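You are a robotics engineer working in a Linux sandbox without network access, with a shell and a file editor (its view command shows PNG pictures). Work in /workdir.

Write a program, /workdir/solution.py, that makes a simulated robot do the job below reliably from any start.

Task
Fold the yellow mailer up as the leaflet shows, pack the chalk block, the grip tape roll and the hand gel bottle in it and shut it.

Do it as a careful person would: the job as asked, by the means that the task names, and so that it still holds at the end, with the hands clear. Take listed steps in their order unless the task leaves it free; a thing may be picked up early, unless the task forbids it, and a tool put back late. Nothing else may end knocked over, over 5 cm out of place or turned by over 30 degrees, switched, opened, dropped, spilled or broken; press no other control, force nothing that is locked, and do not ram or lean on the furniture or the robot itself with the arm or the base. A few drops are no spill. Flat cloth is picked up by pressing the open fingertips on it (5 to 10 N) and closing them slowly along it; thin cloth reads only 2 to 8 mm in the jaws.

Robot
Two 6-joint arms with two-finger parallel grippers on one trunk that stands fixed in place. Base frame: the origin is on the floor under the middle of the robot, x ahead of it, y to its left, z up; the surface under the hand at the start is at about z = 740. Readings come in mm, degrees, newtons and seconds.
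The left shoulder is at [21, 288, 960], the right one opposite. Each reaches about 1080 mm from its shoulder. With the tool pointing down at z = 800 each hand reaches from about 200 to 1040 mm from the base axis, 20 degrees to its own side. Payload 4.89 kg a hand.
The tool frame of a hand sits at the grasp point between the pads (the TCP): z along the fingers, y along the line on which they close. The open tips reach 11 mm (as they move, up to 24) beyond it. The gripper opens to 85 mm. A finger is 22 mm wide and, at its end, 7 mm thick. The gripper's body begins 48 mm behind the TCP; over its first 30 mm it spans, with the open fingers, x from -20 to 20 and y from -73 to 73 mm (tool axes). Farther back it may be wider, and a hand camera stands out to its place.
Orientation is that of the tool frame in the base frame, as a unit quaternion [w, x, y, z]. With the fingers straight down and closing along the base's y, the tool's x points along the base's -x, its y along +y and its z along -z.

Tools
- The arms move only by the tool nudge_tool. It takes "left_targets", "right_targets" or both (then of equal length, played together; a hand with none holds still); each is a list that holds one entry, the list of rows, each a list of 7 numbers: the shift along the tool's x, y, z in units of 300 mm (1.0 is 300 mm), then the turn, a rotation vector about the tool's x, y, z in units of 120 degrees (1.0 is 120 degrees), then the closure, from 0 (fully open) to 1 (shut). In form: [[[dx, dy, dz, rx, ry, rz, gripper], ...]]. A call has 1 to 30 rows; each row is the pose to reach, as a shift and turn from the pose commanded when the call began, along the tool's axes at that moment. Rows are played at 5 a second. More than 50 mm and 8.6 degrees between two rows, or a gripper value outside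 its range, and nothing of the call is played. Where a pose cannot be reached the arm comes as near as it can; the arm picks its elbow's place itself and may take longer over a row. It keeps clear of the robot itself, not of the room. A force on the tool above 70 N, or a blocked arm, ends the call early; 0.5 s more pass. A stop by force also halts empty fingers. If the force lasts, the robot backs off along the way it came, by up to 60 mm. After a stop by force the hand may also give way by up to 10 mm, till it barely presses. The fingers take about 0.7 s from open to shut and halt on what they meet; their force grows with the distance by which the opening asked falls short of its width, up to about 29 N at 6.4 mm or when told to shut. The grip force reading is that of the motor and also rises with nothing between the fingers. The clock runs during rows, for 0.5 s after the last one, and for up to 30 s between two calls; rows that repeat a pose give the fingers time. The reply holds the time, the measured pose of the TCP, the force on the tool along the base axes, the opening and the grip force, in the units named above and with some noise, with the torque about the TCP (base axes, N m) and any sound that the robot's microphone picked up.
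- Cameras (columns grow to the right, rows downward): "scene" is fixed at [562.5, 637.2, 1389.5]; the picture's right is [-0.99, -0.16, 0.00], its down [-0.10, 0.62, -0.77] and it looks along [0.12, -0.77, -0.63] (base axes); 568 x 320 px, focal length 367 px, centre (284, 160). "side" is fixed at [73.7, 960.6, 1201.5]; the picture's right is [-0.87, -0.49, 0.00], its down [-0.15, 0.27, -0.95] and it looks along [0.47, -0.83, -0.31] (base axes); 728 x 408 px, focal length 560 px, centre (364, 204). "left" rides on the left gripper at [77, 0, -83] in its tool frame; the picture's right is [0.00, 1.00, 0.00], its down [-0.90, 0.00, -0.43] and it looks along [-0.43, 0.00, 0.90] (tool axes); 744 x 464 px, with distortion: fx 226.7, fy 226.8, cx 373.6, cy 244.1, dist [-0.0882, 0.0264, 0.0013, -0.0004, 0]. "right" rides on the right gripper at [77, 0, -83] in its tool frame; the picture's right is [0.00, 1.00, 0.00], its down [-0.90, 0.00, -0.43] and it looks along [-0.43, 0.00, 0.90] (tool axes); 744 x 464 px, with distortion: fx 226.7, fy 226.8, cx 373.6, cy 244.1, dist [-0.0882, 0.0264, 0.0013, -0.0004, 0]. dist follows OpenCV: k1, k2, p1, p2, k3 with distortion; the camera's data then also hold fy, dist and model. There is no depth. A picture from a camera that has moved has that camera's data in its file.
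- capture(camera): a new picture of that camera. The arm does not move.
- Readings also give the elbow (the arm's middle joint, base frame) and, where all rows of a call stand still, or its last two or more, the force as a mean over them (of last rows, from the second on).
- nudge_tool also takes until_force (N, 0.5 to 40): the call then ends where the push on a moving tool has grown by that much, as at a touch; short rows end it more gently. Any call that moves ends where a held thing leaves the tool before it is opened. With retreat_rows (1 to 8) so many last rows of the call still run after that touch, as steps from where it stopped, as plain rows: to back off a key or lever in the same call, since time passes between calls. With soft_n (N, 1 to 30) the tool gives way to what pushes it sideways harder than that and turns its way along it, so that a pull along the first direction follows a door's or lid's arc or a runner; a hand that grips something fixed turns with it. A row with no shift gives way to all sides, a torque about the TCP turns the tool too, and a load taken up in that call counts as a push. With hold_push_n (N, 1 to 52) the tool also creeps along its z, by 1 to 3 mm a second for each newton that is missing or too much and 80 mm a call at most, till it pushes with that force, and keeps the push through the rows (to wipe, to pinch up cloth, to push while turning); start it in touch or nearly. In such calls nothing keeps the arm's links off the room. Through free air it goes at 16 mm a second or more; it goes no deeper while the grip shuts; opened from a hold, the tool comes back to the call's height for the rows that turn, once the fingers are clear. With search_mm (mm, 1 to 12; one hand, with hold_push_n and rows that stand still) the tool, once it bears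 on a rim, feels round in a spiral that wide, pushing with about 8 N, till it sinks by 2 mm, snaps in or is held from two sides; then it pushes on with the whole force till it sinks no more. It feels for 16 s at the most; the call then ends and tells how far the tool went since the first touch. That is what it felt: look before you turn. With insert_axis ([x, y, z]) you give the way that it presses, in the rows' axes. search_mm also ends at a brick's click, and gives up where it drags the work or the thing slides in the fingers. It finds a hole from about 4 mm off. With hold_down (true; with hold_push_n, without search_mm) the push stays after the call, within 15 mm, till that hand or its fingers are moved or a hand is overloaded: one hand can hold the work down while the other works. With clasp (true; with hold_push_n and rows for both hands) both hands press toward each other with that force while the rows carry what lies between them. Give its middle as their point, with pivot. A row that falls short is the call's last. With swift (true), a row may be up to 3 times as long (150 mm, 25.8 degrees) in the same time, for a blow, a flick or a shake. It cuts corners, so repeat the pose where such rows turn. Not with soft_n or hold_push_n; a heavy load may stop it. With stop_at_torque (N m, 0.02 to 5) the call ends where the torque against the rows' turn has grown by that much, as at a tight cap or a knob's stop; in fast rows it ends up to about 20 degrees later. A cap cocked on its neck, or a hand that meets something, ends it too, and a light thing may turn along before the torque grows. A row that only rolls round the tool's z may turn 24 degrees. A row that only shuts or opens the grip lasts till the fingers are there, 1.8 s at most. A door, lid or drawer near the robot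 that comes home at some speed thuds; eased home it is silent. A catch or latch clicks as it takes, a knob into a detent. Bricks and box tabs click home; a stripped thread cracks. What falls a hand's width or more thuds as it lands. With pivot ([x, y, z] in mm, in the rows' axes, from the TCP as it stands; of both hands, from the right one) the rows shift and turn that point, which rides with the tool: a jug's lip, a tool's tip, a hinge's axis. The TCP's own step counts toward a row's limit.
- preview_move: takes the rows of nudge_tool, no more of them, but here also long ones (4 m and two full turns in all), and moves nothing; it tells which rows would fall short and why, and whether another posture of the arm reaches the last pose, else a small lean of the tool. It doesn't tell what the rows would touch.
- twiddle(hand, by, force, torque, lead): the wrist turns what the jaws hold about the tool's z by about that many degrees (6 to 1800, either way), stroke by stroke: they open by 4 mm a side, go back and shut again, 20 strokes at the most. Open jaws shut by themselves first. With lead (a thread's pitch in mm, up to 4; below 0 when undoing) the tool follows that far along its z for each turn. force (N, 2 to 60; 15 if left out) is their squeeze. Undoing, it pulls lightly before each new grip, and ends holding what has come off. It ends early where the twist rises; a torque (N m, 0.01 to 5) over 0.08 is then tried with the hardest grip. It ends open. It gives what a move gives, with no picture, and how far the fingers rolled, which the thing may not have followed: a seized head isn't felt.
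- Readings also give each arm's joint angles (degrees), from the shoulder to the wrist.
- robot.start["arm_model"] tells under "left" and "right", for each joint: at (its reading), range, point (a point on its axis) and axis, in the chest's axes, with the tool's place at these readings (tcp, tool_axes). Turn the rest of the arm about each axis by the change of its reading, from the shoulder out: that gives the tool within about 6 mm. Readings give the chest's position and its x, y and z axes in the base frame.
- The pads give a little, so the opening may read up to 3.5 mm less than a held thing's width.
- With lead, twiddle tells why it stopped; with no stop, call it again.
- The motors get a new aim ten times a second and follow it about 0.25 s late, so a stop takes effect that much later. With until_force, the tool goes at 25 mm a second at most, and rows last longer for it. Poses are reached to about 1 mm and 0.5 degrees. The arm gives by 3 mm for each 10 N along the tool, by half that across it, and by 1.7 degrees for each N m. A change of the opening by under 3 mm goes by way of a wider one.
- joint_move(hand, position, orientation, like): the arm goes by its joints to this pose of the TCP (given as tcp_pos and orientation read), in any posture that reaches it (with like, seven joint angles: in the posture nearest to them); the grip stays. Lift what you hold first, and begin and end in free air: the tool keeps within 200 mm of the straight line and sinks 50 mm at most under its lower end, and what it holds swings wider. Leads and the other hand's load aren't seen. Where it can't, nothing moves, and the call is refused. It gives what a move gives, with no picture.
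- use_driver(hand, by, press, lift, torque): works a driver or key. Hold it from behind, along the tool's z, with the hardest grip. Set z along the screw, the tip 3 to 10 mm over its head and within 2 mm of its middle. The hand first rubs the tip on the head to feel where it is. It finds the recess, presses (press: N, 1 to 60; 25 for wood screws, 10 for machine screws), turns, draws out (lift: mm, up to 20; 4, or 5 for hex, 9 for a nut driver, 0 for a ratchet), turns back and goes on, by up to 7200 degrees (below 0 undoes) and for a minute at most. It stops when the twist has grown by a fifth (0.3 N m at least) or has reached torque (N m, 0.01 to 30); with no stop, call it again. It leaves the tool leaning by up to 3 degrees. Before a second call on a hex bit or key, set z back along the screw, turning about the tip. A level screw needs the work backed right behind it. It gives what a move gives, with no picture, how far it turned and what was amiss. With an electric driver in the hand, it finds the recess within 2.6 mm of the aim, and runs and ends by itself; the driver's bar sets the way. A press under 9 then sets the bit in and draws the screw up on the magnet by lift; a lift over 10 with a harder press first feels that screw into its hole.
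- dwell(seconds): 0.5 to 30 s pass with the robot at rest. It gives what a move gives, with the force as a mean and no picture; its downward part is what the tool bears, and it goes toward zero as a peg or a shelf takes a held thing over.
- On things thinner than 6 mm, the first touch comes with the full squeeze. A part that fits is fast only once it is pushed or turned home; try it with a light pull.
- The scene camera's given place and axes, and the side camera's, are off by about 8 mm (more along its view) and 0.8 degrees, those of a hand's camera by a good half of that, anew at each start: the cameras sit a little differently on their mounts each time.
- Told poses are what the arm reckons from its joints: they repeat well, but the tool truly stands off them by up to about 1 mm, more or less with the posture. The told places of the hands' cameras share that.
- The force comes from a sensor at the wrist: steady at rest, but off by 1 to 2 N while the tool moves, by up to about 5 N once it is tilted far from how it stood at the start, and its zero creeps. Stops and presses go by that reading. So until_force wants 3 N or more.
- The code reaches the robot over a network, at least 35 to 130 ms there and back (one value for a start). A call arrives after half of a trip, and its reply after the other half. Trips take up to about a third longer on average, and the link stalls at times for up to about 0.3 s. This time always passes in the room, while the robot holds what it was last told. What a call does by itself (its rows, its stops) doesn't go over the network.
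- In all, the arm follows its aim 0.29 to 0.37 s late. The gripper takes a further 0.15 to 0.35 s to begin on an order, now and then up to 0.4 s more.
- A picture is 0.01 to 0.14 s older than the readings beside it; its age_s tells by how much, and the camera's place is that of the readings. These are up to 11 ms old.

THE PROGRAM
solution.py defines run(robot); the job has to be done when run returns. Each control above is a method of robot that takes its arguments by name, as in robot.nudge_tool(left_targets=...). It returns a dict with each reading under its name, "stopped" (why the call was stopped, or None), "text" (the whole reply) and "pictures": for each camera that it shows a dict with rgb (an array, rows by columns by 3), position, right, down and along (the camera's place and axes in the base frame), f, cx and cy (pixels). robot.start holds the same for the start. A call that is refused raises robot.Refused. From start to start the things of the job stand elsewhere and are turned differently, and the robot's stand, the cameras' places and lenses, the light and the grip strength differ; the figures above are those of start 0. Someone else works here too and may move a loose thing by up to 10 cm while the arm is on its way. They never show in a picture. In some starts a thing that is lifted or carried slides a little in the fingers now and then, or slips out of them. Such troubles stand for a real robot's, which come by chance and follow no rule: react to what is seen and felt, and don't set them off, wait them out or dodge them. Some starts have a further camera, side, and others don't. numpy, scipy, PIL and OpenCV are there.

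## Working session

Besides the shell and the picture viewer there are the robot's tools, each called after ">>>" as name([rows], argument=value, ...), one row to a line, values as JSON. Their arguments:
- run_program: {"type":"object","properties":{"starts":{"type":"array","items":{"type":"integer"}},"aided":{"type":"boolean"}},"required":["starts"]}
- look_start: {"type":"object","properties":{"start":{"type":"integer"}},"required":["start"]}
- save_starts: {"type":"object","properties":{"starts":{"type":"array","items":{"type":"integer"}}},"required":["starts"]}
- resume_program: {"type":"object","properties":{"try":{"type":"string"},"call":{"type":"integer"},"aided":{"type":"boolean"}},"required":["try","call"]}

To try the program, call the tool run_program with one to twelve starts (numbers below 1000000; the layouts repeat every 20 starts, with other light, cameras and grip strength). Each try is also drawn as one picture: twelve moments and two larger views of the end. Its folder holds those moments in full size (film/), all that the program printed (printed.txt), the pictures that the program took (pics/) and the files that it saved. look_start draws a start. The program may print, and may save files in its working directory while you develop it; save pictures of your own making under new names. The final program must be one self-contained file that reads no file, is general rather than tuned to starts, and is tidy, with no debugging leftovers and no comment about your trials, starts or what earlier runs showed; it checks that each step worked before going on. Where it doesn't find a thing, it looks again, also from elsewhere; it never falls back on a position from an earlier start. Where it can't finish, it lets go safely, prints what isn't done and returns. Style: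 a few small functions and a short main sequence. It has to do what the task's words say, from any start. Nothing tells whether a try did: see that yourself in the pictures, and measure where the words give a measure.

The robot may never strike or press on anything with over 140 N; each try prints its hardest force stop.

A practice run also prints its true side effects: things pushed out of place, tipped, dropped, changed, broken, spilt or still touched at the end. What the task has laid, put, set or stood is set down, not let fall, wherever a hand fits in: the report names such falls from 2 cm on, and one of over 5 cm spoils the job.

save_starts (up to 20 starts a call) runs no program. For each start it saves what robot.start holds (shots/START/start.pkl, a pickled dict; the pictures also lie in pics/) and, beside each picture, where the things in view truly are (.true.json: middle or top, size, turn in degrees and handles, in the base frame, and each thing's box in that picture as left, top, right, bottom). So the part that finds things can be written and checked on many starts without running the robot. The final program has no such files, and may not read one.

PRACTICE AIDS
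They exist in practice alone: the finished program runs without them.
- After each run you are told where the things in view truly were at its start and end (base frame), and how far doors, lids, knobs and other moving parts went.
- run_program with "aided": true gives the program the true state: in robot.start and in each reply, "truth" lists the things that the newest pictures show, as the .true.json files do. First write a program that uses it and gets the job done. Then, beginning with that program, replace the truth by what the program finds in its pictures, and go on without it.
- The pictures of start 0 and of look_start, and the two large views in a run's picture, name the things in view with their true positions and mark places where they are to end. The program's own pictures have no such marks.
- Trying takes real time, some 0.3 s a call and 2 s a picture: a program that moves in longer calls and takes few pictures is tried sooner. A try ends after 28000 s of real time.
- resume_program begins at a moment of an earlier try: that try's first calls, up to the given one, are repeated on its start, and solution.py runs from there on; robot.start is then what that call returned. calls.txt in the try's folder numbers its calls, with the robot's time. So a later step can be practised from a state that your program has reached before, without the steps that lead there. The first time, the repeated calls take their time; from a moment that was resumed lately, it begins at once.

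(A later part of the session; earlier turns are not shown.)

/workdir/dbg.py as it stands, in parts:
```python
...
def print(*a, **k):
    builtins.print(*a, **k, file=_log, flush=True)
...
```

```bash
cd /workdir; cat pack.py lid.py dbg.py e8.py e9.py e10.py
```

```text
# ---------------------------------------------------------------- packing
# name: size, height of the finger ends on it, turn of the jaws in the box, where it is set down, X to which it is pushed
ITEMS = {'hand gel bottle': ((85, 40, 22), 6, 0, (-28, 7), -57),
         'chalk block': ((75, 50, 30), 13, 0, (14, 7), -9),
         'grip tape roll': ((51, 51, 25), 13, 90, (49, -9), None)}


def drag_box(arms, box, goal, hand):
    """Draws the box to `goal` by the side wall that the hand is pinching, and lets go of it."""
    def grip(frame, z, gap):
        return frame.pose(hand, 95, -5, z, gap=gap)

    arms.move({hand: [grip(box, 75, 30)] * 3 + [grip(box, 30, 30)] + [grip(box, 30, 0)] * 5}, mm=25)
    arms.move({hand: [grip(box, 31.5, 0), grip(goal, 31.5, 0), grip(goal, 30, 0)]}, mm=15, still=1)
    note('dragged', hand)
    arms.move({hand: [grip(goal, 30, 30)] * 5 + [grip(goal, 120, 30)]})


def pack_item(arms, box, name, place):
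    size, height, spin, put, push = ITEMS[name]
    roll = spin if size[0] == size[1] else wrap(place[2], 180)

    def over(z, gap):
        return np.r_[place[:2], TABLE + z, 0, 0, roll, gap]

    def inside(x, z, gap, roll=spin):
        return box.pose('right', x, put[1], z, roll=roll, gap=gap)

    tight, loose = size[1] - 7, size[1] + 7
    gate = box.pose('right', 235, 0, 110, gap=85)
    arms.move({'right': [opened(gate, 40), over(130, 85)]})
    snap('right')
    arms.move({'right': [over(50, 85), over(height + 13, 85), over(height, size[1] + 14)]}, mm=20, still=2)
    arms.move({'right': [over(height, tight)]}, still=4)
    note('gripped', 'right')
    arms.move({'right': [over(height + 8, tight), over(85, tight), inside(235, 85, tight), inside(put[0], 85, tight)]}, mm=30)
    snap('right', 'left')
    arms.move({'right': [inside(put[0], height + 20, tight), inside(put[0], height + 9, tight), inside(put[0], height + CARD + 0.5, tight)]}, mm=15, still=2)
    note('down', 'right')
    arms.move({'right': [inside(put[0], height + CARD + 0.5, loose)] * 5 + [inside(put[0], 75, loose)]}, mm=20)
    if push is not None:
        start, end = put[0] + size[1] / 2 + 21, push + size[1] / 2 + 12.5
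        arms.move({'right': [inside(start, 70, 0)] * 4 + [inside(start, 15, 0)]}, mm=20)
        arms.move({'right': [inside(start, 8, 0), inside(end, 8, 0), inside(end, 8, 0), inside(end + 6, 10, 0)]}, mm=6)
        arms.move({'right': [inside(end + 6, 110, 0)]})
    note('packed', 'right')


# ---------------------------------------------------------------- lid
HINGE = np.array([0.0, 65.3, 56.4])     # of the lid, on the back wall
LID = 114.5                             # crease to crease
OPEN = -6.0                             # the open lid's tilt toward the front


def along(tilt):
    return np.array([0.0, -sind(tilt), cosd(tilt)])


def outward(tilt):
    return np.array([0.0, cosd(tilt), sind(tilt)])


def grip_wall(arms, box, hand):
    def grip(z, gap):
        return box.pose(hand, 95, -16, z, back=-36, gap=gap)

    arms.move({hand: [grip(130, 34), grip(60, 34), grip(42, 34)]}, mm=30, still=1)
    arms.move({hand: [grip(42, 0)]}, still=5)
    note('wall gripped', hand)
    if not 5 < arms.reply[hand + '_grip_width'] < 14:
        raise Failed('the side wall is not between the fingers')


def release_wall(arms, box, hand):
    loose = opened(arms.pose[hand], 30)
    arms.move({hand: [loose] * 4 + [shifted(loose, *(70 * box.axes @ along(36))), box.pose(hand, 200, -100, 130, back=-20, gap=30)]})


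def fold_wing(arms, box, hand, far=150):
    def wing(angle):
        side = np.array([1.0, 0, 0])
        contact = HINGE + [86.5, 0, 0] + 52 * along(OPEN) + 35 * (cosd(angle) * side - sind(angle) * outward(OPEN))
        contact[1] -= np.interp(angle, [0, 20, 60, 110], [0, 14, 12, 0])
        return against(box, hand, contact, sind(angle) * side + cosd(angle) * outward(OPEN),
                       out=np.interp(angle, [45, 90, 150], [45, 35, 25]), back=np.interp(angle, [45, 140], [0, -25]))

    away = box.axes @ [SIDE[hand] * 60, 0, 20]
    arms.move({hand: [box.pose(hand, 200, 0, 130, out=30), shifted(wing(-18), *away), wing(-18)]})
    arms.move({hand: [*map(wing, range(-10, far + 1, 10))]}, mm=10, still=16)
    note('wing', hand)
    arms.move({hand: [*map(wing, range(far - 15, 44, -15)), shifted(wing(45), *away)]})
    note('wing released', hand)


def bend_tuck(arms, box, hand):
    """Breaks the tuck's crease by gripping the flap and turning it forward."""
    crease = np.array([45.0, 66.0, HINGE[2] + LID])

    def gripping(angle, d, gap):
        return box.pose(hand, *(crease + d * along(angle)), back=-angle, roll=90, gap=gap)

    arms.move({hand: [box.pose(hand, 180, 50, 250, roll=70, gap=70), gripping(0, 80, 70), gripping(0, 14, 70)]}, mm=30, still=1)
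    arms.move({hand: [gripping(0, 14, 0)]}, still=6)
    note('tuck gripped', hand)
    if not 1 < arms.reply[hand + '_grip_width'] < 6:
        raise Failed('the tuck flap is not between the fingers')
    arms.move({hand: [gripping(a, 14, 0) for a in range(0, 77, 4)]}, still=8)
    note('tuck bent', hand)
    arms.move({hand: [gripping(a, 14, 0) for a in range(70, 39, -6)] + [gripping(40, 14, 24)] * 4 + [gripping(40, 65, 24)]})
    note('tuck released', hand)


def press_wall(arms, box, hand):
    """Holds the box down by the top of a side wall, clear of the lid."""
    spot = box.pose(hand, 103, 0, 56, out=25, roll=90)
    arms.move({hand: [shifted(spot, z=60), shifted(spot, z=10)]}, still=3)
    before = arms.force(hand)
    arms.move({hand: [shifted(spot, z=-10)]}, mm=4, still=3)
    push = arms.force(hand) - before
    if push[2] < 10:
        raise Failed('the holding hand is not on the side wall')
    arms.move({hand: [shifted(arms.pose[hand], *(0.45 * push[:2]))]}, still=2)
    note('wall pressed', hand)


def shut_lid(arms, box, hand, gap=44.0):
    def crease(tilt):
        return HINGE + [-25, np.interp(tilt, [20, 45], [-3, 0]), 0] + LID * along(tilt)

    def on_tuck(tilt, angle, lean):
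        """The front finger's end on the tuck, which is turned by `angle` from the lid."""
        normal = outward(tilt + angle)
        sunk = min(ahead * -outward(lean) @ normal + up * along(lean) @ normal for ahead, up in ((-4, 0), (3, 0), (8.7, 4)))
        end = crease(tilt) + 35 * along(tilt + angle) + (CARD / 2 - sunk) * normal
        return box.pose(hand, *(end + (4 + gap / 2) * outward(lean)), back=-lean, roll=90, gap=gap)

    def on_lid(tilt, lean):
        """The rear finger's end on the lid."""
        end = crease(tilt) - 30 * along(tilt) + CARD / 2 * outward(tilt)
        return box.pose(hand, *(end - gap / 2 * outward(lean)), back=-lean, roll=90, gap=gap)

    start = on_tuck(-14, 40, -8)
    arms.move({hand: [shifted(start, z=45)] * 3 + [start]}, mm=20)
    for k in ((-3, 40, -8), (6, 43, -8), (12, 50, -8), (16, 62, -8), (19, 76, -8), (21, 90, -10), (23, 100, -11), (35, 100, 1), (50, 100, 16), (60, 100, 26), (69, 100, 35)):
        arms.move({hand: [on_tuck(*k)]}, mm=4, still=1)
        note(str(k), hand)
        if np.linalg.norm(arms.force(hand)) > 20:
            raise Failed('jam')
    for k in ((70, 33), (75, 18), (80, 6), (85, -4), (90, -8), (93, -8)):
        arms.move({hand: [on_lid(*k)]}, mm=3, still=2)
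        note(str(k), hand)
    arms.wait(10)
    snap('scene')
    for k in ((90, -8), (86, -8), (78, -8), (60, -8)):
        arms.move({hand: [on_lid(*k)]}, mm=3, still=3)
        note(str(k), hand)
import builtins, pickle
np.set_printoptions(suppress=True)
_log = open('log.txt', 'w')
def print(*a, **k):
    builtins.print(*a, **k, file=_log, flush=True)
G = {}; _all = open('texts.txt', 'w')
def truth(r):
    t = r.get('truth')
    if isinstance(t, dict): t = t.get('things', t)
    return {x['name'].replace('yellow mailer ', ''): x for x in (t or [])}
def true_place(r):
    m = truth(r)['yellow mailer']; return (m['centre'][0], m['centre'][1], m['yaw'])
def angles(r):
    ab = lambda k: ''.join(w[0] for w in k.split()[:-1]) + k.split()[-1][:4]
    return ' '.join('%s=%d' % (ab(k), round(v['now'])) for k, v in sorted(truth(r).items()) if 'now' in v and abs(v['now']) > 0.6)
def note(tag, *hands):
    a = G['arms']; r = a.reply; box = G.get('box') or Frame(0, 0, 0); m = truth(r).get('yellow mailer', {})
    s = '#%d %s t%.0f' % (G['n'][0], tag, r['t'])
    for h in hands:
        s += ' | %s %s d%s F%s g%.0f' % (h[0], box.local(a.measured(h)[:3]).round().astype(int), ((a.measured(h) - a.pose[h])[:3] @ box.axes).round(1), (a.force(h) @ box.axes).round(1), r[h + '_grip_width'])
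    print(s, '|', angles(r), m.get('centre'), m.get('yaw'))
class Counting:
    def __init__(s, robot, n): s._r = robot; s.start = robot.start; s.Refused = robot.Refused; G['n'] = [n]
    def __getattr__(s, k):
        f = getattr(s._r, k)
        def call(**kw):
            G['n'][0] += 1; r = f(**kw)
            if 'arms' in G:
                G.setdefault('state', {})[G['n'][0]] = {h: p.tolist() for h, p in G['arms'].pose.items()}; pickle.dump(G['state'], open('state.pkl', 'wb'))
            _all.write('#%d %s %s\n' % (G['n'][0], k, r['text'][:3000])); _all.flush()
            for l in r['text'].split('\n'):
                if any(w in l.lower() for w in ('sound', 'click', 'thud', 'hear', 'out of reach', 'stopped')): print('   #%d: %s' % (G['n'][0], l[:200]))
            return r
        return call
def begin(robot):
    n, poses = globals().get('RESUME', (0, {}))
    G['arms'] = Arms(Counting(robot, n)); G['arms'].pose.update({h: np.array(p) for h, p in poses.items()}); return G['arms']
def snap(*cams):
    for c in cams:
        try: G['arms'].robot.capture(camera=c)
        except Exception as e: pass
def where():
    G['box'] = Frame(*true_place(G['arms'].reply)); return G['box']
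def run(robot):
    arms = begin(robot); h = 'right'
    try:
        fold_back_wall(arms, where()); snap('scene'); arms.wait(.5); note('back done')
        fold_front_wall(arms, where()); snap('scene'); arms.wait(.5); note('front done'); box = where()
        arms.move({h: [box.pose(h, 110, -110, 90, back=-25, roll=40)]})
        fold_ear(arms, box, h, -1); fold_ear(arms, box, h, 1)
        roll_side(arms, box, h); snap('right')
    except Failed as e:
        print('FAILED', e); note('failed', 'left', 'right')


def item_place(arms, name):
    snap('scene'); arms.wait(.5)
    t = truth(arms.reply).get(name) or G.get(name)
    return np.r_[t['centre'][:2], t['yaw']]


def run(robot):
    arms = begin(robot)
    G.update({'chalk block': dict(centre=[527, -310], yaw=124), 'grip tape roll': dict(centre=[633, -220], yaw=0), 'hand gel bottle': dict(centre=[755, -178], yaw=43)})
    try:
        box = where()
        let_go(arms, 'left'); arms.move({'left': [box.pose('left', 130, -30, 110, out=20)], 'right': [box.pose('right', 140, -20, 130, out=30)]})
        hold_inside(arms, box, 'right'); box = where()
        fold_ear(arms, box, 'left', -1); fold_ear(arms, box, 'left', 1)
        let_go(arms, 'right'); arms.move({'right': [box.pose('right', 150, 0, 130, out=25)], 'left': [box.pose('left', 140, 0, 130, out=30)]})
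        hold_inside(arms, box, 'left'); box = where()
        square_walls(arms, box, 'right'); box = where()
        roll_side(arms, box, 'right'); box = where()
        arms.move({'left': [box.pose('left', 110, 0, 120, out=20)]})
        goal = Frame(456.5, -40, -90); drag_box(arms, box, goal, 'right'); G['box'] = box = goal
        hold_inside(arms, box, 'right'); box = where()
        roll_side(arms, box, 'left'); box = where()
        arms.move({'right': [box.pose('right', 150, -40, 140)]})
        goal = Frame(620, 20, -90)
        drag_box(arms, box, goal, 'left'); box = where()
        arms.move({'left': [box.pose('left', 190, -20, 170, out=25, roll=90)]}); snap('left'); arms.wait(.5); note('moved')
        for name in ITEMS:
            pack_item(arms, box, name, item_place(arms, name))
        snap('left'); arms.wait(.5); note('all packed')
        print({k: (v['centre'], v['yaw']) for k, v in truth(arms.reply).items() if k in ITEMS})
        arms.move({'left': [box.pose('left', 200, -60, 130, out=20)]})
        box = where(); grip_wall(arms, box, 'right'); fold_wing(arms, box, 'left'); release_wall(arms, box, 'right')
        arms.move({'left': [box.pose('left', 170, -20, 140)]})
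        grip_wall(arms, box, 'left'); fold_wing(arms, box, 'right'); snap('scene')
        fold_tuck(arms, box, 'right'); snap('scene')
        shut_lid(arms, box, 'right')
    except Failed as e:
        print('FAILED', e); note('failed', 'left', 'right')


def run(robot):
    arms = begin(robot)
    try:
        box = where()
        arms.move({'left': [box.pose('left', 200, -60, 130, out=20)]})
        grip_wall(arms, box, 'right'); fold_wing(arms, box, 'left'); release_wall(arms, box, 'right')
        arms.move({'left': [box.pose('left', 170, -20, 140)]})
        grip_wall(arms, box, 'left'); fold_wing(arms, box, 'right')
        bend_tuck(arms, box, 'right'); release_wall(arms, box, 'left'); box = where()
        press_wall(arms, box, 'left')
        shut_lid(arms, box, 'right')
        let_go(arms, 'left'); arms.wait(10); snap('scene', 'left'); arms.wait(.5); note('end')
    except Failed as e:
        print('FAILED', e); note('failed', 'left', 'right')
```

View /workdir/runs/033_start18/film.png

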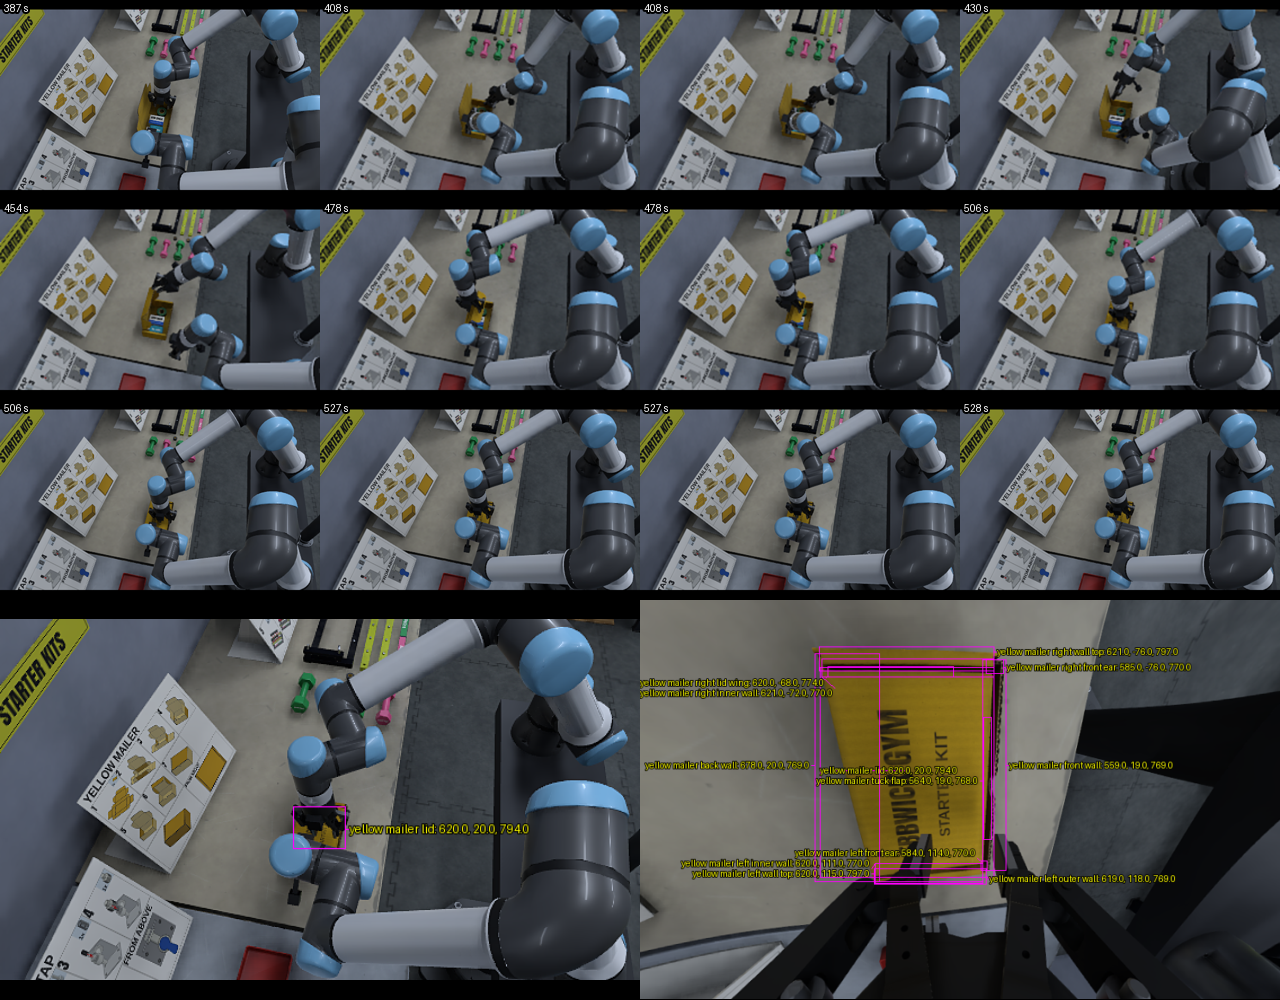

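```bash
cd /workdir; ls shots/0 shots/0/pics; cat shots/0/pics/000_left.json; echo; cat shots/0/pics/000_scene.true.json | head -c 1500; echo; cat sheet; cat tmp/rect.py; ./sheet 'shots/*/pics/000_scene.png' 4 480; cat geo.py | sed -n 1,200p | grep -n "PAN" 
```

```text
shots/0:
pics
start.pkl

shots/0/pics:
000_left.json
000_left.png
000_left.true.json
000_right.json
000_right.png
000_right.true.json
000_scene.json
000_scene.png
000_scene.true.json
000_side.json
000_side.png
000_side.true.json
{"position": [466.1, 139.3, 1079.2], "right": [-0.0009, 1.0, -0.0011], "down": [0.903, 0.0013, 0.4298], "along": [0.4298, -0.0006, -0.903], "f": 226.7, "cx": 373.6, "cy": 244.1, "fy": 226.8, "dist": [-0.0882, 0.0264, 0.0013, -0.0004, 0], "model": "radial", "age_s": 0.037}
{"time_s": 0.0, "things": [{"name": "yellow mailer", "centre": [641.0, -12.0, 741.0], "size": [196.0, 118.0, 3.0], "yaw": 57.0, "tilt": 0, "foot_top_z": [740.0, 743.0], "box": [245, 168, 334, 234]}, {"name": "chalk block", "centre": [600.0, -236.0, 755.0], "size": [75.0, 50.0, 30.0], "yaw": -159.0, "tilt": 0, "foot_top_z": [740.0, 770.0], "box": [301, 132, 330, 153]}, {"name": "yellow mailer inside", "top": [638.0, -10.0, 743.0], "size": [152.0, 91.0], "yaw": 57.0}, {"name": "grip tape roll", "centre": [454.0, -252.0, 752.0], "size": [51.0, 51.0, 25.0], "yaw": 126.0, "tilt": 0, "foot_top_z": [740.0, 765.0], "box": [357, 136, 376, 153]}, {"name": "hand gel bottle", "centre": [739.0, -265.0, 751.0], "size": [85.0, 40.0, 22.0], "yaw": 152.0, "tilt": 0, "foot_top_z": [740.0, 762.0], "box": [256, 124, 283, 141]}, {"name": "vinyl hand weight", "centre": [456.0, -490.0, 761.0], "size": [49.0, 130.0, 42.0], "yaw": 0.0, "tilt": 0, "foot_top_z": [740.0, 782.0], "box": [362, 105, 373, 117]}, {"name": "vinyl hand weight", "centre":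 [544.0, -490.0, 764.0], "size": [55.0, 135.0, 48.0], "yaw": 0.0, "tilt": 0, "foot_top_z": [740.0, 788.0]}, {"name": "yellow mailer right lid wing", "centre": [553.0, 172.0, 741.0], "handles": [[552.0, 194.0, 741.0]], "moves": "turns", "axis": [0.84, -0.54, 0.0], "pivot": [545.0, 153.0, 741.0], "now": 0.0, "shut_open": [90.0, 0.0], "box": [302, 245, 345, 284]}, {"name": "yellow mailer lid", "centre": [496.0, 81.0, 741.0], "moves": "turns", "axis": [0.54, 0.84, 
#!/usr/bin/env python3
import sys,glob,cv2,numpy as np
# sheet pattern cols width [x0 y0 x1 y1]
d=sorted(glob.glob('/workdir/runs/*'))[-1]
pat=sys.argv[1]; fs=sorted(glob.glob(pat if '/' in pat else d+'/pics/*'+pat+'.png')); cols=int(sys.argv[2]); w=int(sys.argv[3])
ims=[]
for f in fs:
    im=cv2.imread(f)
    if len(sys.argv)>4: x0,y0,x1,y1=map(int,sys.argv[4:8]); im=im[y0:y1,x0:x1]
    im=cv2.resize(im,(w,int(w*im.shape[0]/im.shape[1])),interpolation=cv2.INTER_AREA if w<im.shape[1] else cv2.INTER_CUBIC); cv2.putText(im,f.split('/')[-1][:-4],(4,14),0,.45,(0,0,255)); ims.append(im)
h=max(i.shape[0] for i in ims); ims=[np.pad(i,((0,h-i.shape[0]),(0,0),(0,0))) for i in ims]
while len(ims)%cols: ims.append(ims[0]*0)
cv2.imwrite('/workdir/tmp/sheet.png',np.vstack([np.hstack(ims[i:i+cols]) for i in range(0,len(ims),cols)]))
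import pickle,numpy as np,cv2
def project(c,P):
    d=P-c['position']; X=np.stack([d@c['right'],d@c['down'],d@c['along']],-1)
    z=np.maximum(X[...,2],1e-3); x=X[...,0]/z;y=X[...,1]/z
    if 'dist' in c:
        k1,k2,p1,p2,k3=c['dist']; r2=x*x+y*y; k=1+k1*r2+k2*r2*r2+k3*r2**3
        x,y=x*k+2*p1*x*y+p2*(r2+2*x*x), y*k+p1*(r2+2*y*y)+2*p2*x*y
    return np.stack([x*c['f']+c['cx'],y*c.get('fy',c['f'])+c['cy']],-1)
def rect(c,o,ex,ey,w,h,s):
    u,v=np.meshgrid(np.arange(int(w*s))/s,np.arange(int(h*s))/s)
    P=o+u[...,None]*ex+v[...,None]*ey
    m=project(c,P).astype(np.float32)
    return cv2.remap(c['rgb'],m[...,0],m[...,1],cv2.INTER_CUBIC)
def save(n,im): cv2.imwrite(n,im[...,::-1])
if __name__=='__main__':
    pics=pickle.load(open('runs/002_start0/e1.pkl','rb'))
    bl = np.array([918, 231, 740.]); br = np.array([877, -180, 740.]); tl = np.array([1060, 217, 1013.])
    ex=(br-bl)/np.linalg.norm(br-bl); ey=(bl-tl)/np.linalg.norm(bl-tl)
    for i in range(1,8):
        save(f'tmp/leaf{i}.png',rect(pics[i],tl,ex,ey,420,310,3.5))
63:PAN = {'base': (None, None, None, sym([(98.3, -59), (98.3, 59)])),
70:    PAN['fear' + n] = ('front', (s * 94.8, 0), (0, -s), f([(x, -y) for x, y in EAR][::-1]))
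71:    PAN['bear' + n] = ('back', (s * 94.8, 0), (0, -s), f(EAR))
72:    PAN['outer' + n] = ('base', (s * 98.3, 0), (0, -s), f([(98.3, -60.5), (153.3, -60.5), (153.3, 60.5), (98.3, 60.5)]))
73:    PAN['top' + n] = ('outer' + n, (s * 153.3, 0), (0, -s), f([(153.3, -57), (160, -57), (160, 57), (153.3, 57)]))
74:    PAN['inner' + n] = ('top' + n, (s * 160, 0), (0, -s), f([(160, -57), (214, -54), (214, 54), (160, 57)]))
75:    PAN['wing' + n] = ('lid', (s * 86.5, 0), (0, -s), f(WING))
78:    for n, (par, piv, ax, _) in PAN.items():
92:            Q = (P - t) @ R; out[k, n] = np.hypot(polydist(Q[:, :2], PAN[n][3]), np.maximum(0, abs(Q[:, 2] - 1.4) - 1.4)).min()
123:        P = np.array([(x, y, 1.4) for x, y in PAN[n][3]]) @ R.T + t; cv2.polylines(im, [pr(P).astype(np.int32)], True, (0, 140, 220), 1, cv2.LINE_AA)
```

View /workdir/tmp/sheet.png

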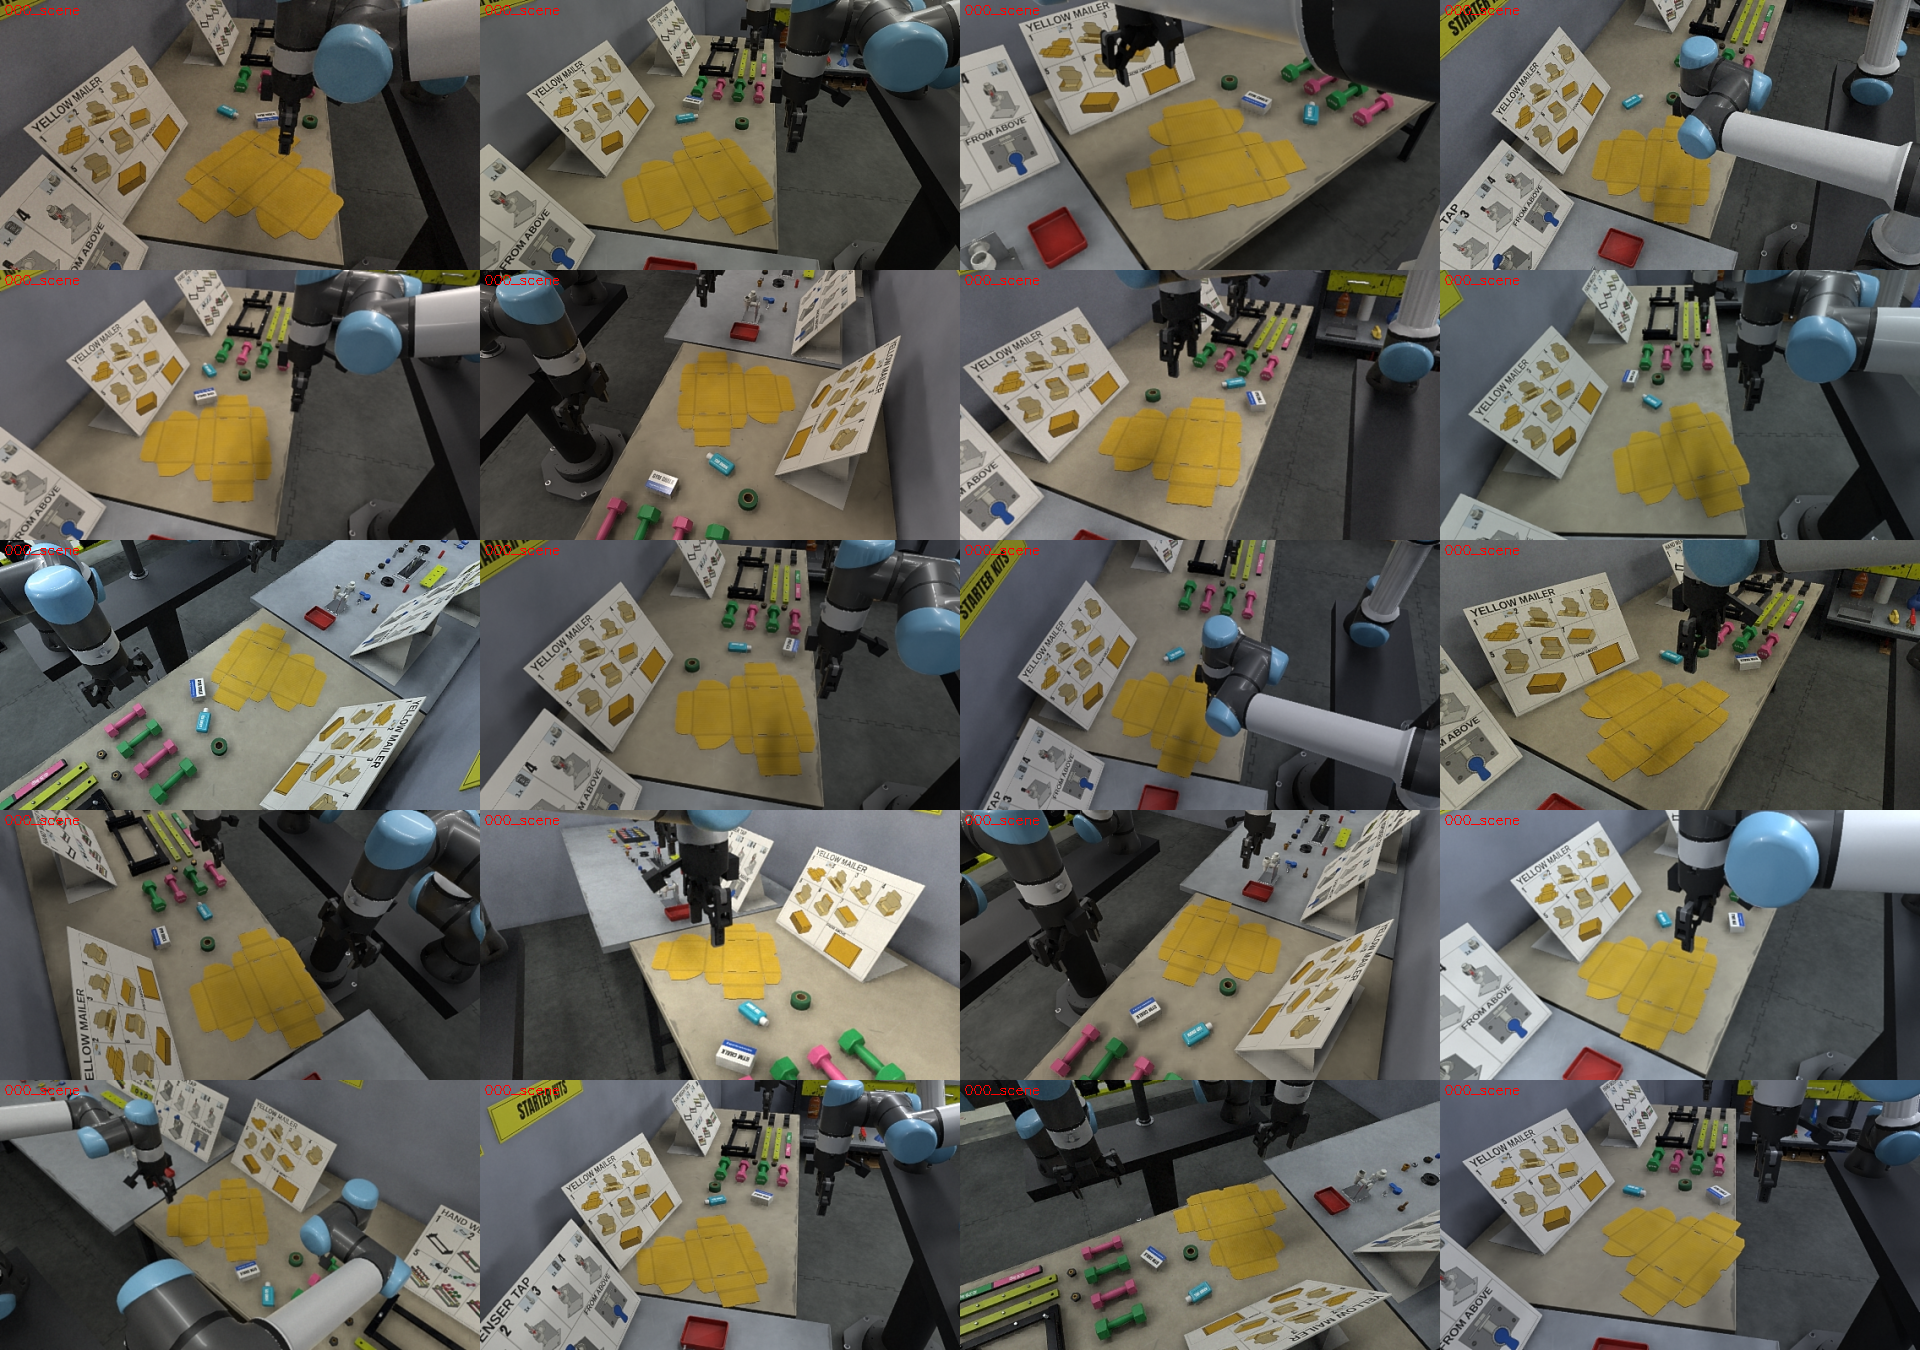

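```bash
cd /workdir; ./sheet 'shots/*/pics/000_left.png' 4 480; sed -n 55,76p geo.py; python3 - <<'E'
import pickle
for i in range(20):
    s=pickle.load(open(f'shots/{i}/start.pkl','rb'))
    print(i,[round(v) for v in s['left_tcp_pos']],[round(v,2) for v in s['left_orientation']],[round(v) for v in s['right_tcp_pos']],[round(v,2) for v in s['right_orientation']],list(s['pictures']), s['pictures']['left']['rgb'].shape, round(s['pictures']['left']['f']), s['chest position'])
print(s.keys())
E
```

```text
    return np.array([a + (b - a) * t + r * (np.cos(an) * x + np.sin(an) * y) for t in np.linspace(0, 1, int(np.linalg.norm(b - a) / 15) + 2) for an in np.linspace(0, 6.28, 16)])
def armpts(h, q):
    _, _, p, a = fk(h, q); u = p[5] - p[4]; u /= np.linalg.norm(u); v = p[6] - p[5]; v = v - (v @ a[6]) * a[6]; v /= np.linalg.norm(v)
    return {'w2': np.vstack([seg(p[5] - 55 * v, p[5] + 100 * v, 42)]), 'w1': seg(p[4] - 55 * u, p[5], 42), 'fore': seg(p[3] + 0 * u, p[4], 42)}
def mir(P): return [(-x, y) for x, y in P][::-1]
def sym(P): return list(P) + mir(P)
EAR = [(94.8, 62), (146, 62), (149, 65), (149, 96), (123, 109.5), (94.8, 111.5)]
WING = [(86.5, 116), (96, 118.5), (106, 126), (118, 141), (132, 166), (132, 205), (86.5, 221)]
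PAN = {'base': (None, None, None, sym([(98.3, -59), (98.3, 59)])),
       'front': ('base', (0, -59), (-1, 0), sym([(94.8, -114), (94.8, -59)])),
       'back': ('base', (0, 59), (1, 0), sym([(94.8, 59), (94.8, 114.3)])),
       'lid': ('back', (0, 114.3), (1, 0), sym([(86.5, 114.3), (86.5, 228.8)])),
       'tuck': ('lid', (0, 228.8), (1, 0), sym([(83, 228.8), (83, 258), (77, 272), (64, 277)]))}
for n, s in (('R', 1), ('L', -1)):
    f = (lambda P: P) if s > 0 else mir
    PAN['fear' + n] = ('front', (s * 94.8, 0), (0, -s), f([(x, -y) for x, y in EAR][::-1]))
    PAN['bear' + n] = ('back', (s * 94.8, 0), (0, -s), f(EAR))
    PAN['outer' + n] = ('base', (s * 98.3, 0), (0, -s), f([(98.3, -60.5), (153.3, -60.5), (153.3, 60.5), (98.3, 60.5)]))
    PAN['top' + n] = ('outer' + n, (s * 153.3, 0), (0, -s), f([(153.3, -57), (160, -57), (160, 57), (153.3, 57)]))
    PAN['inner' + n] = ('top' + n, (s * 160, 0), (0, -s), f([(160, -57), (214, -54), (214, 54), (160, 57)]))
    PAN['wing' + n] = ('lid', (s * 86.5, 0), (0, -s), f(WING))
def panel_frames(ang):
0 [544, 139, 996] [0.0, -0.0, 1.0, 0.0] [487, -408, 999] [0.0, -0.0, 1.0, 0.0] ['scene', 'right', 'left', 'side'] (464, 744, 3) 227 [0.1, -0.1, 959.9]
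1 [590, 231, 985] [0.0, 0.0, 1.0, 0.0] [690, -265, 978] [0.0, 0.0, 1.0, 0.0] ['scene', 'right', 'left', 'side'] (464, 744, 3) 227 [-0.0, -0.0, 959.9]
2 [511, 306, 1076] [0.0, 0.0, 1.0, -0.0] [573, -201, 978] [0.0, 0.0, 1.0, -0.0] ['scene', 'right', 'left', 'side'] (464, 744, 3) 227 [-0.0, 0.1, 960.0]
3 [632, 347, 1056] [0.0, 0.0, 1.0, 0.0] [535, -167, 1058] [0.0, 0.0, 1.0, 0.0] ['scene', 'right', 'left', 'side'] (464, 744, 3) 227 [0.1, -0.1, 959.9]
4 [718, 308, 990] [0.0, -0.0, 1.0, 0.0] [570, -276, 1039] [-0.0, -0.0, 1.0, -0.0] ['scene', 'right', 'left', 'side'] (464, 744, 3) 227 [0.0, -0.0, 960.0]
5 [618, 348, 1073] [0.0, 0.0, 1.0, -0.0] [646, -202, 972] [0.0, 0.0, 1.0, 0.0] ['scene', 'right', 'left', 'side'] (464, 744, 3) 227 [-0.0, -0.1, 960.0]
6 [538, 160, 1060] [0.0, -0.0, 1.0, 0.0] [716, -361, 1001] [0.0, 0.0, 1.0, -0.0] ['scene', 'right', 'left', 'side'] (464, 744, 3) 227 [-0.0, -0.1, 960.0]
7 [516, 320, 1033] [0.0, 0.0, 1.0, 0.0] [701, -280, 1035] [0.0, -0.0, 1.0, 0.0] ['scene', 'right', 'left', 'side'] (464, 744, 3) 227 [-0.1, 0.2, 960.0]
8 [614, 212, 1074] [0.0, -0.0, 1.0, 0.0] [548, -262, 1067] [0.0, 0.0, 1.0, 0.0] ['scene', 'right', 'left', 'side'] (464, 744, 3) 227 [0.1, -0.1, 960.0]
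9 [526, 193, 1050] [0.0, 0.0, 1.0, 0.0] [666, -346, 1061] [0.0, -0.0, 1.0, 0.0] ['scene', 'right', 'left', 'side'] (464, 744, 3) 227 [-0.0, -0.1, 959.9]
10 [611, 317, 1056] [0.0, 0.0, 1.0, 0.0] [545, -134, 1032] [0.0, 0.0, 1.0, 0.0] ['scene', 'right', 'left', 'side'] (464, 744, 3) 227 [0.1, -0.1, 959.9]
11 [535, 166, 1024] [0.0, 0.0, 1.0, 0.0] [642, -374, 1034] [0.0, -0.0, 1.0, -0.0] ['scene', 'right', 'left', 'side'] (464, 744, 3) 227 [0.0, -0.0, 959.9]
12 [590, 182, 1000] [0.0, -0.0, 1.0, -0.0] [579, -213, 1036] [0.0, 0.0, 1.0, 0.0] ['scene', 'right', 'left', 'side'] (464, 744, 3) 227 [0.3, -0.1, 959.9]
13 [662, 253, 988] [0.0, -0.0, 1.0, 0.0] [553, -274, 985] [0.0, 0.0, 1.0, 0.0] ['scene', 'right', 'left', 'side'] (464, 744, 3) 227 [-0.0, -0.1, 960.0]
14 [551, 100, 1041] [0.0, 0.0, 1.0, 0.0] [574, -361, 993] [-0.0, -0.0, 1.0, 0.0] ['scene', 'right', 'left', 'side'] (464, 744, 3) 227 [0.1, 0.3, 959.9]
15 [558, 50, 1055] [0.0, 0.0, 1.0, 0.0] [638, -383, 991] [0.0, 0.0, 1.0, 0.0] ['scene', 'right', 'left', 'side'] (464, 744, 3) 227 [0.0, -0.1, 959.9]
16 [534, 172, 1063] [0.0, 0.0, 1.0, 0.0] [632, -395, 1045] [0.0, 0.0, 1.0, 0.0] ['scene', 'right', 'left', 'side'] (464, 744, 3) 227 [0.0, 0.0, 959.9]
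17 [641, 143, 998] [0.0, 0.0, 1.0, 0.0] [610, -290, 1044] [0.0, 0.0, 1.0, -0.0] ['scene', 'right', 'left', 'side'] (464, 744, 3) 227 [0.1, 0.0, 959.7]
18 [549, 112, 1000] [0.0, 0.0, 1.0, -0.0] [578, -414, 1075] [0.0, 0.0, 1.0, 0.0] ['scene', 'right', 'left', 'side'] (464, 744, 3) 227 [-0.0, 0.1, 959.9]
19 [561, 244, 1038] [0.0, 0.0, 1.0, 0.0] [526, -195, 1069] [0.0, 0.0, 1.0, 0.0] ['scene', 'right', 'left', 'side'] (464, 744, 3) 227 [0.0, -0.1, 959.9]
dict_keys(['stopped', 'text', 't', 'left_tcp_pos', 'left_orientation', 'left_wrist_force', 'left_ft_torque', 'left_grip_width', 'left_grasp_force', 'left_joint angles', 'left_elbow', 'right_tcp_pos', 'right_orientation', 'right_wrist_force', 'right_ft_torque', 'right_grip_width', 'right_grasp_force', 'right_joint angles', 'right_elbow', 'chest position', 'chest axes', 'pictures', 'arm_model'])
```

View /workdir/tmp/sheet.png

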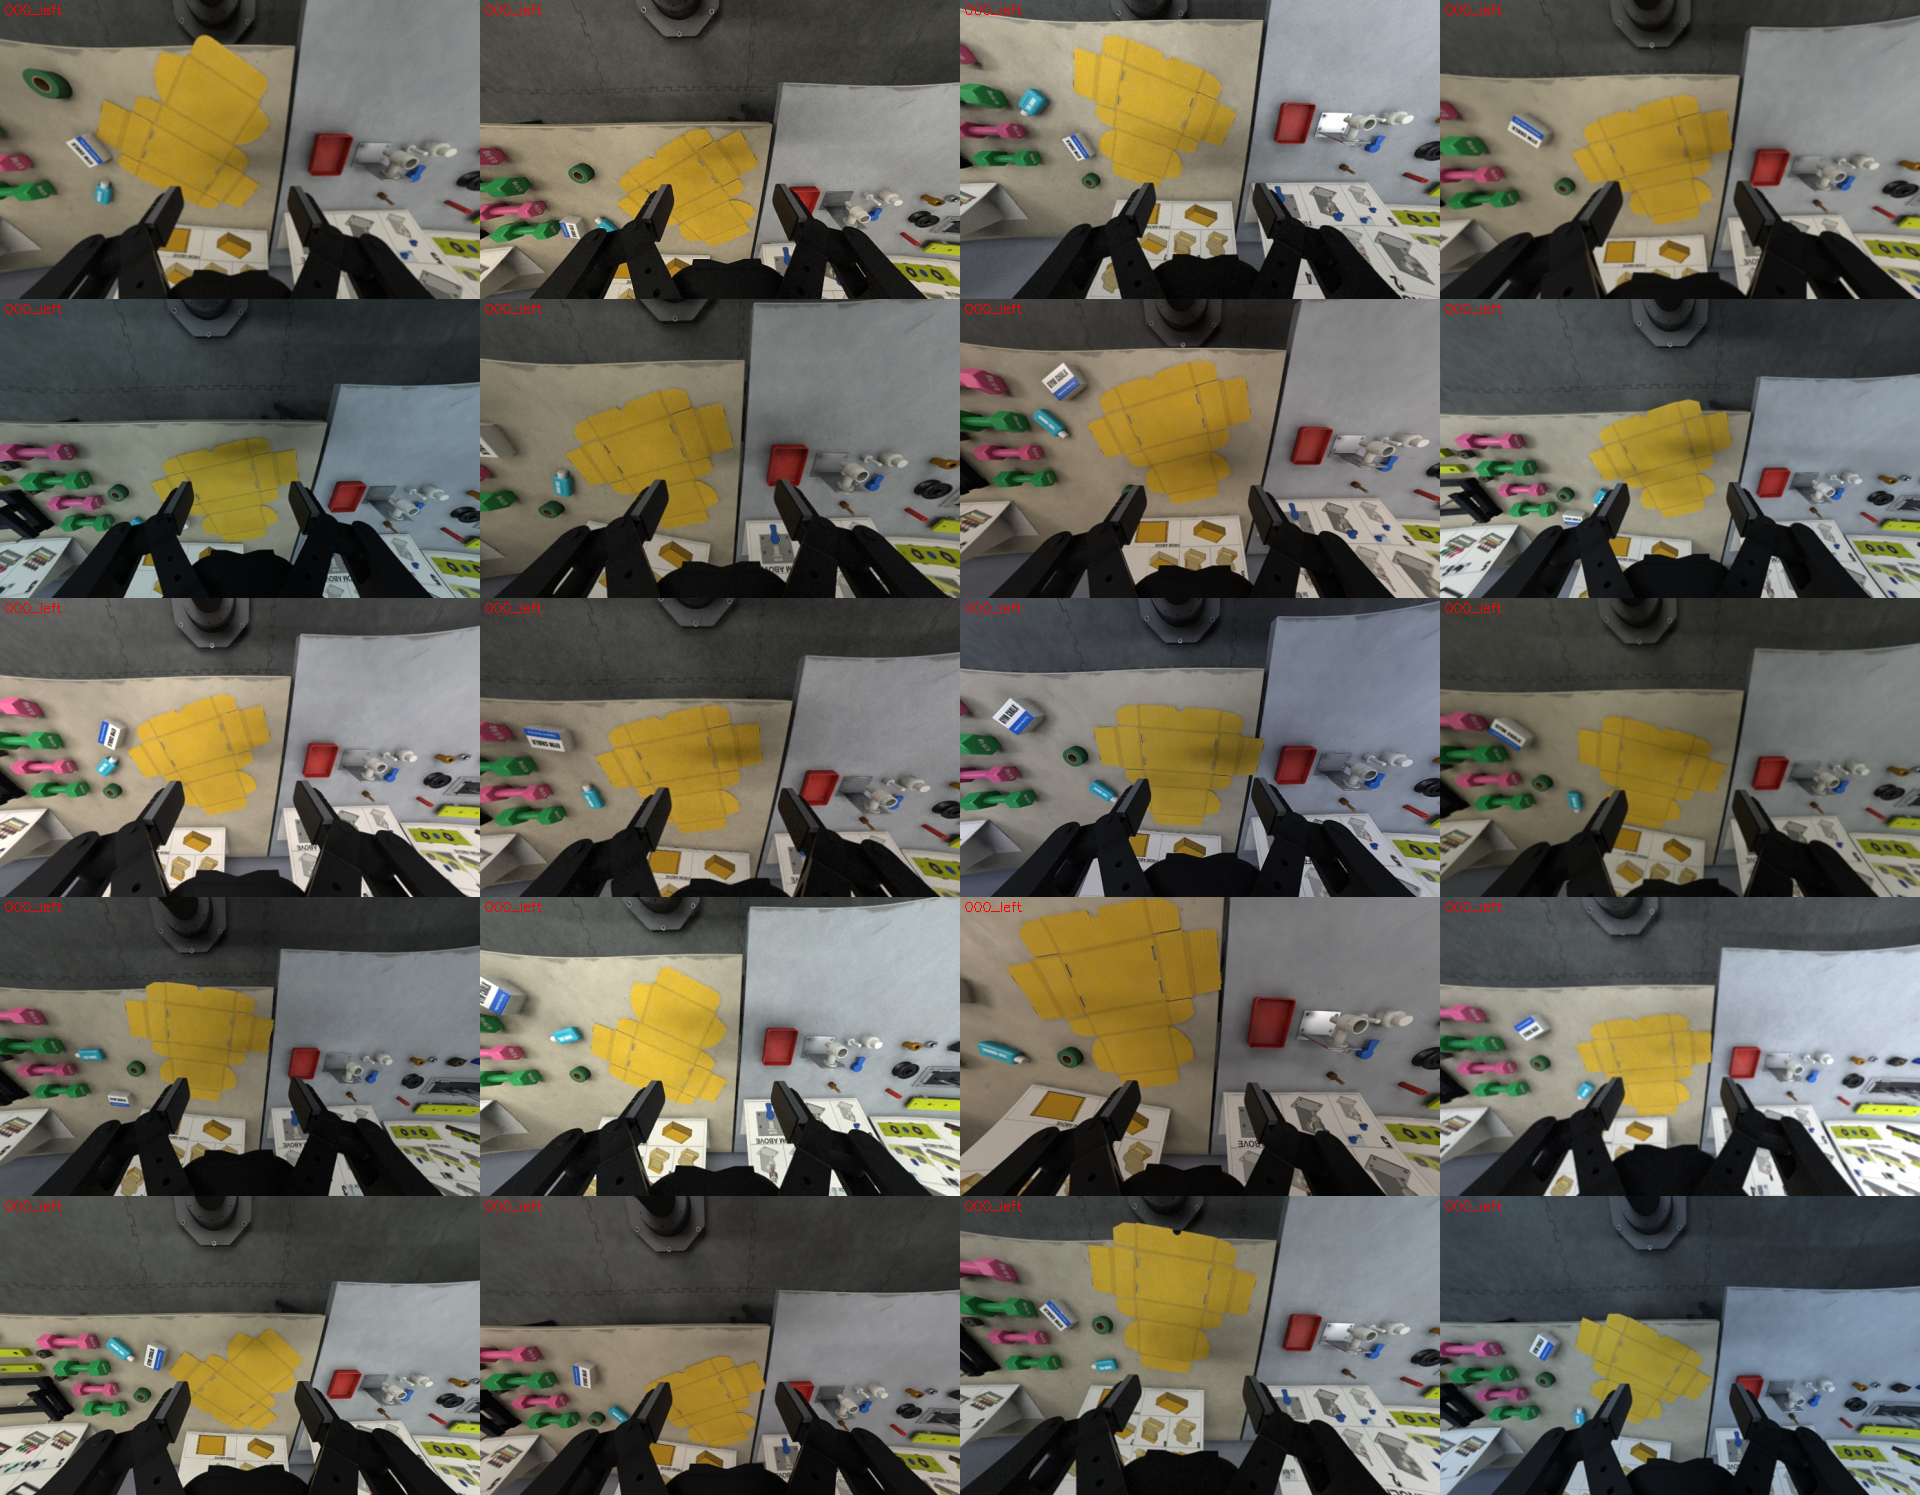

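```bash
cd /workdir; ls runs/030_start18/pics | head -50; ./sheet 'runs/030_start18/pics/*_[lr]*t.png' 3 640; grep -m3 -A12 "nudge_tool" runs/033_start18/texts.txt | head -50
```

```text
137_left.json
137_left.png
139_scene.json
139_scene.png
142_right.json
142_right.png
146_right.json
146_right.png
147_left.json
147_left.png
154_scene.json
154_scene.png
157_right.json
157_right.png
161_right.json
161_right.png
162_left.json
162_left.png
169_scene.json
169_scene.png
172_right.json
172_right.png
176_right.json
176_right.png
177_left.json
177_left.png
180_left.json
180_left.png
201_scene.json
201_scene.png
220_scene.json
220_scene.png
230_left.json
230_left.png
231_scene.json
231_scene.png
#145 nudge_tool t: 391.1
left_tcp_pos: [560.7, 227.4, 893.7]
left_orientation: [0.002, 0.002, 0.985, -0.174]
left_wrist_force: [-0.5, -1.5, 2.3]
left_ft_torque: [0.26, -0.06, 0.05]
left_grip_width: 0.0
left_grasp_force: 36.1
left_joint angles: [-2.8, 12.8, 0.0, 117.2, 129.1, 70.0, -3.2]
left_elbow: [154.0, 418.1, 1373.9]
right_tcp_pos: [611.6, -29.3, 833.2]
right_orientation: [-0.001, -0.706, 0.708, 0.002]
right_wrist_force: [0.4, 0.2, 0.2]
right_ft_torque: [-0.03, 0.06, -0.01]
--
#146 nudge_tool t: 395.4
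left_tcp_pos: [560.8, 227.4, 893.7]
left_orientation: [0.001, 0.003, 0.985, -0.174]
left_wrist_force: [-0.8, -1.5, 2.0]
left_ft_torque: [0.26, -0.11, 0.07]
left_grip_width: 0.0
left_grasp_force: 35.5
left_joint angles: [-2.8, 12.8, 0.0, 117.2, 129.1, 70.0, -3.3]
left_elbow: [154.0, 418.1, 1373.9]
right_tcp_pos: [591.5, -75.4, 799.9]
right_orientation: [0.308, 0.001, 0.951, -0.001]
right_wrist_force: [1.0, 0.1, 1.7]
right_ft_torque: [-0.07, 0.26, -0.05]
--
#147 nudge_tool t: 397.9
left_tcp_pos: [560.8, 227.3, 893.7]
left_orientation: [0.001, 0.003, 0.985, -0.174]
left_wrist_force: [-0.4, -1.5, 2.2]
left_mean force: [-0.7, -1.38, 2.24]
left_ft_torque: [0.28, -0.07, 0.05]
left_grip_width: 0.0
left_grasp_force: 35.0
left_joint angles: [-2.8, 12.8, 0.0, 117.2, 129.1, 70.0, -3.3]
left_elbow: [154.0, 418.1, 1373.9]
right_tcp_pos: [591.5, -75.4, 800.8]
right_orientation: [0.308, 0.002, 0.951, -0.001]
right_wrist_force: [0.3, 0.0, 2.2]
```

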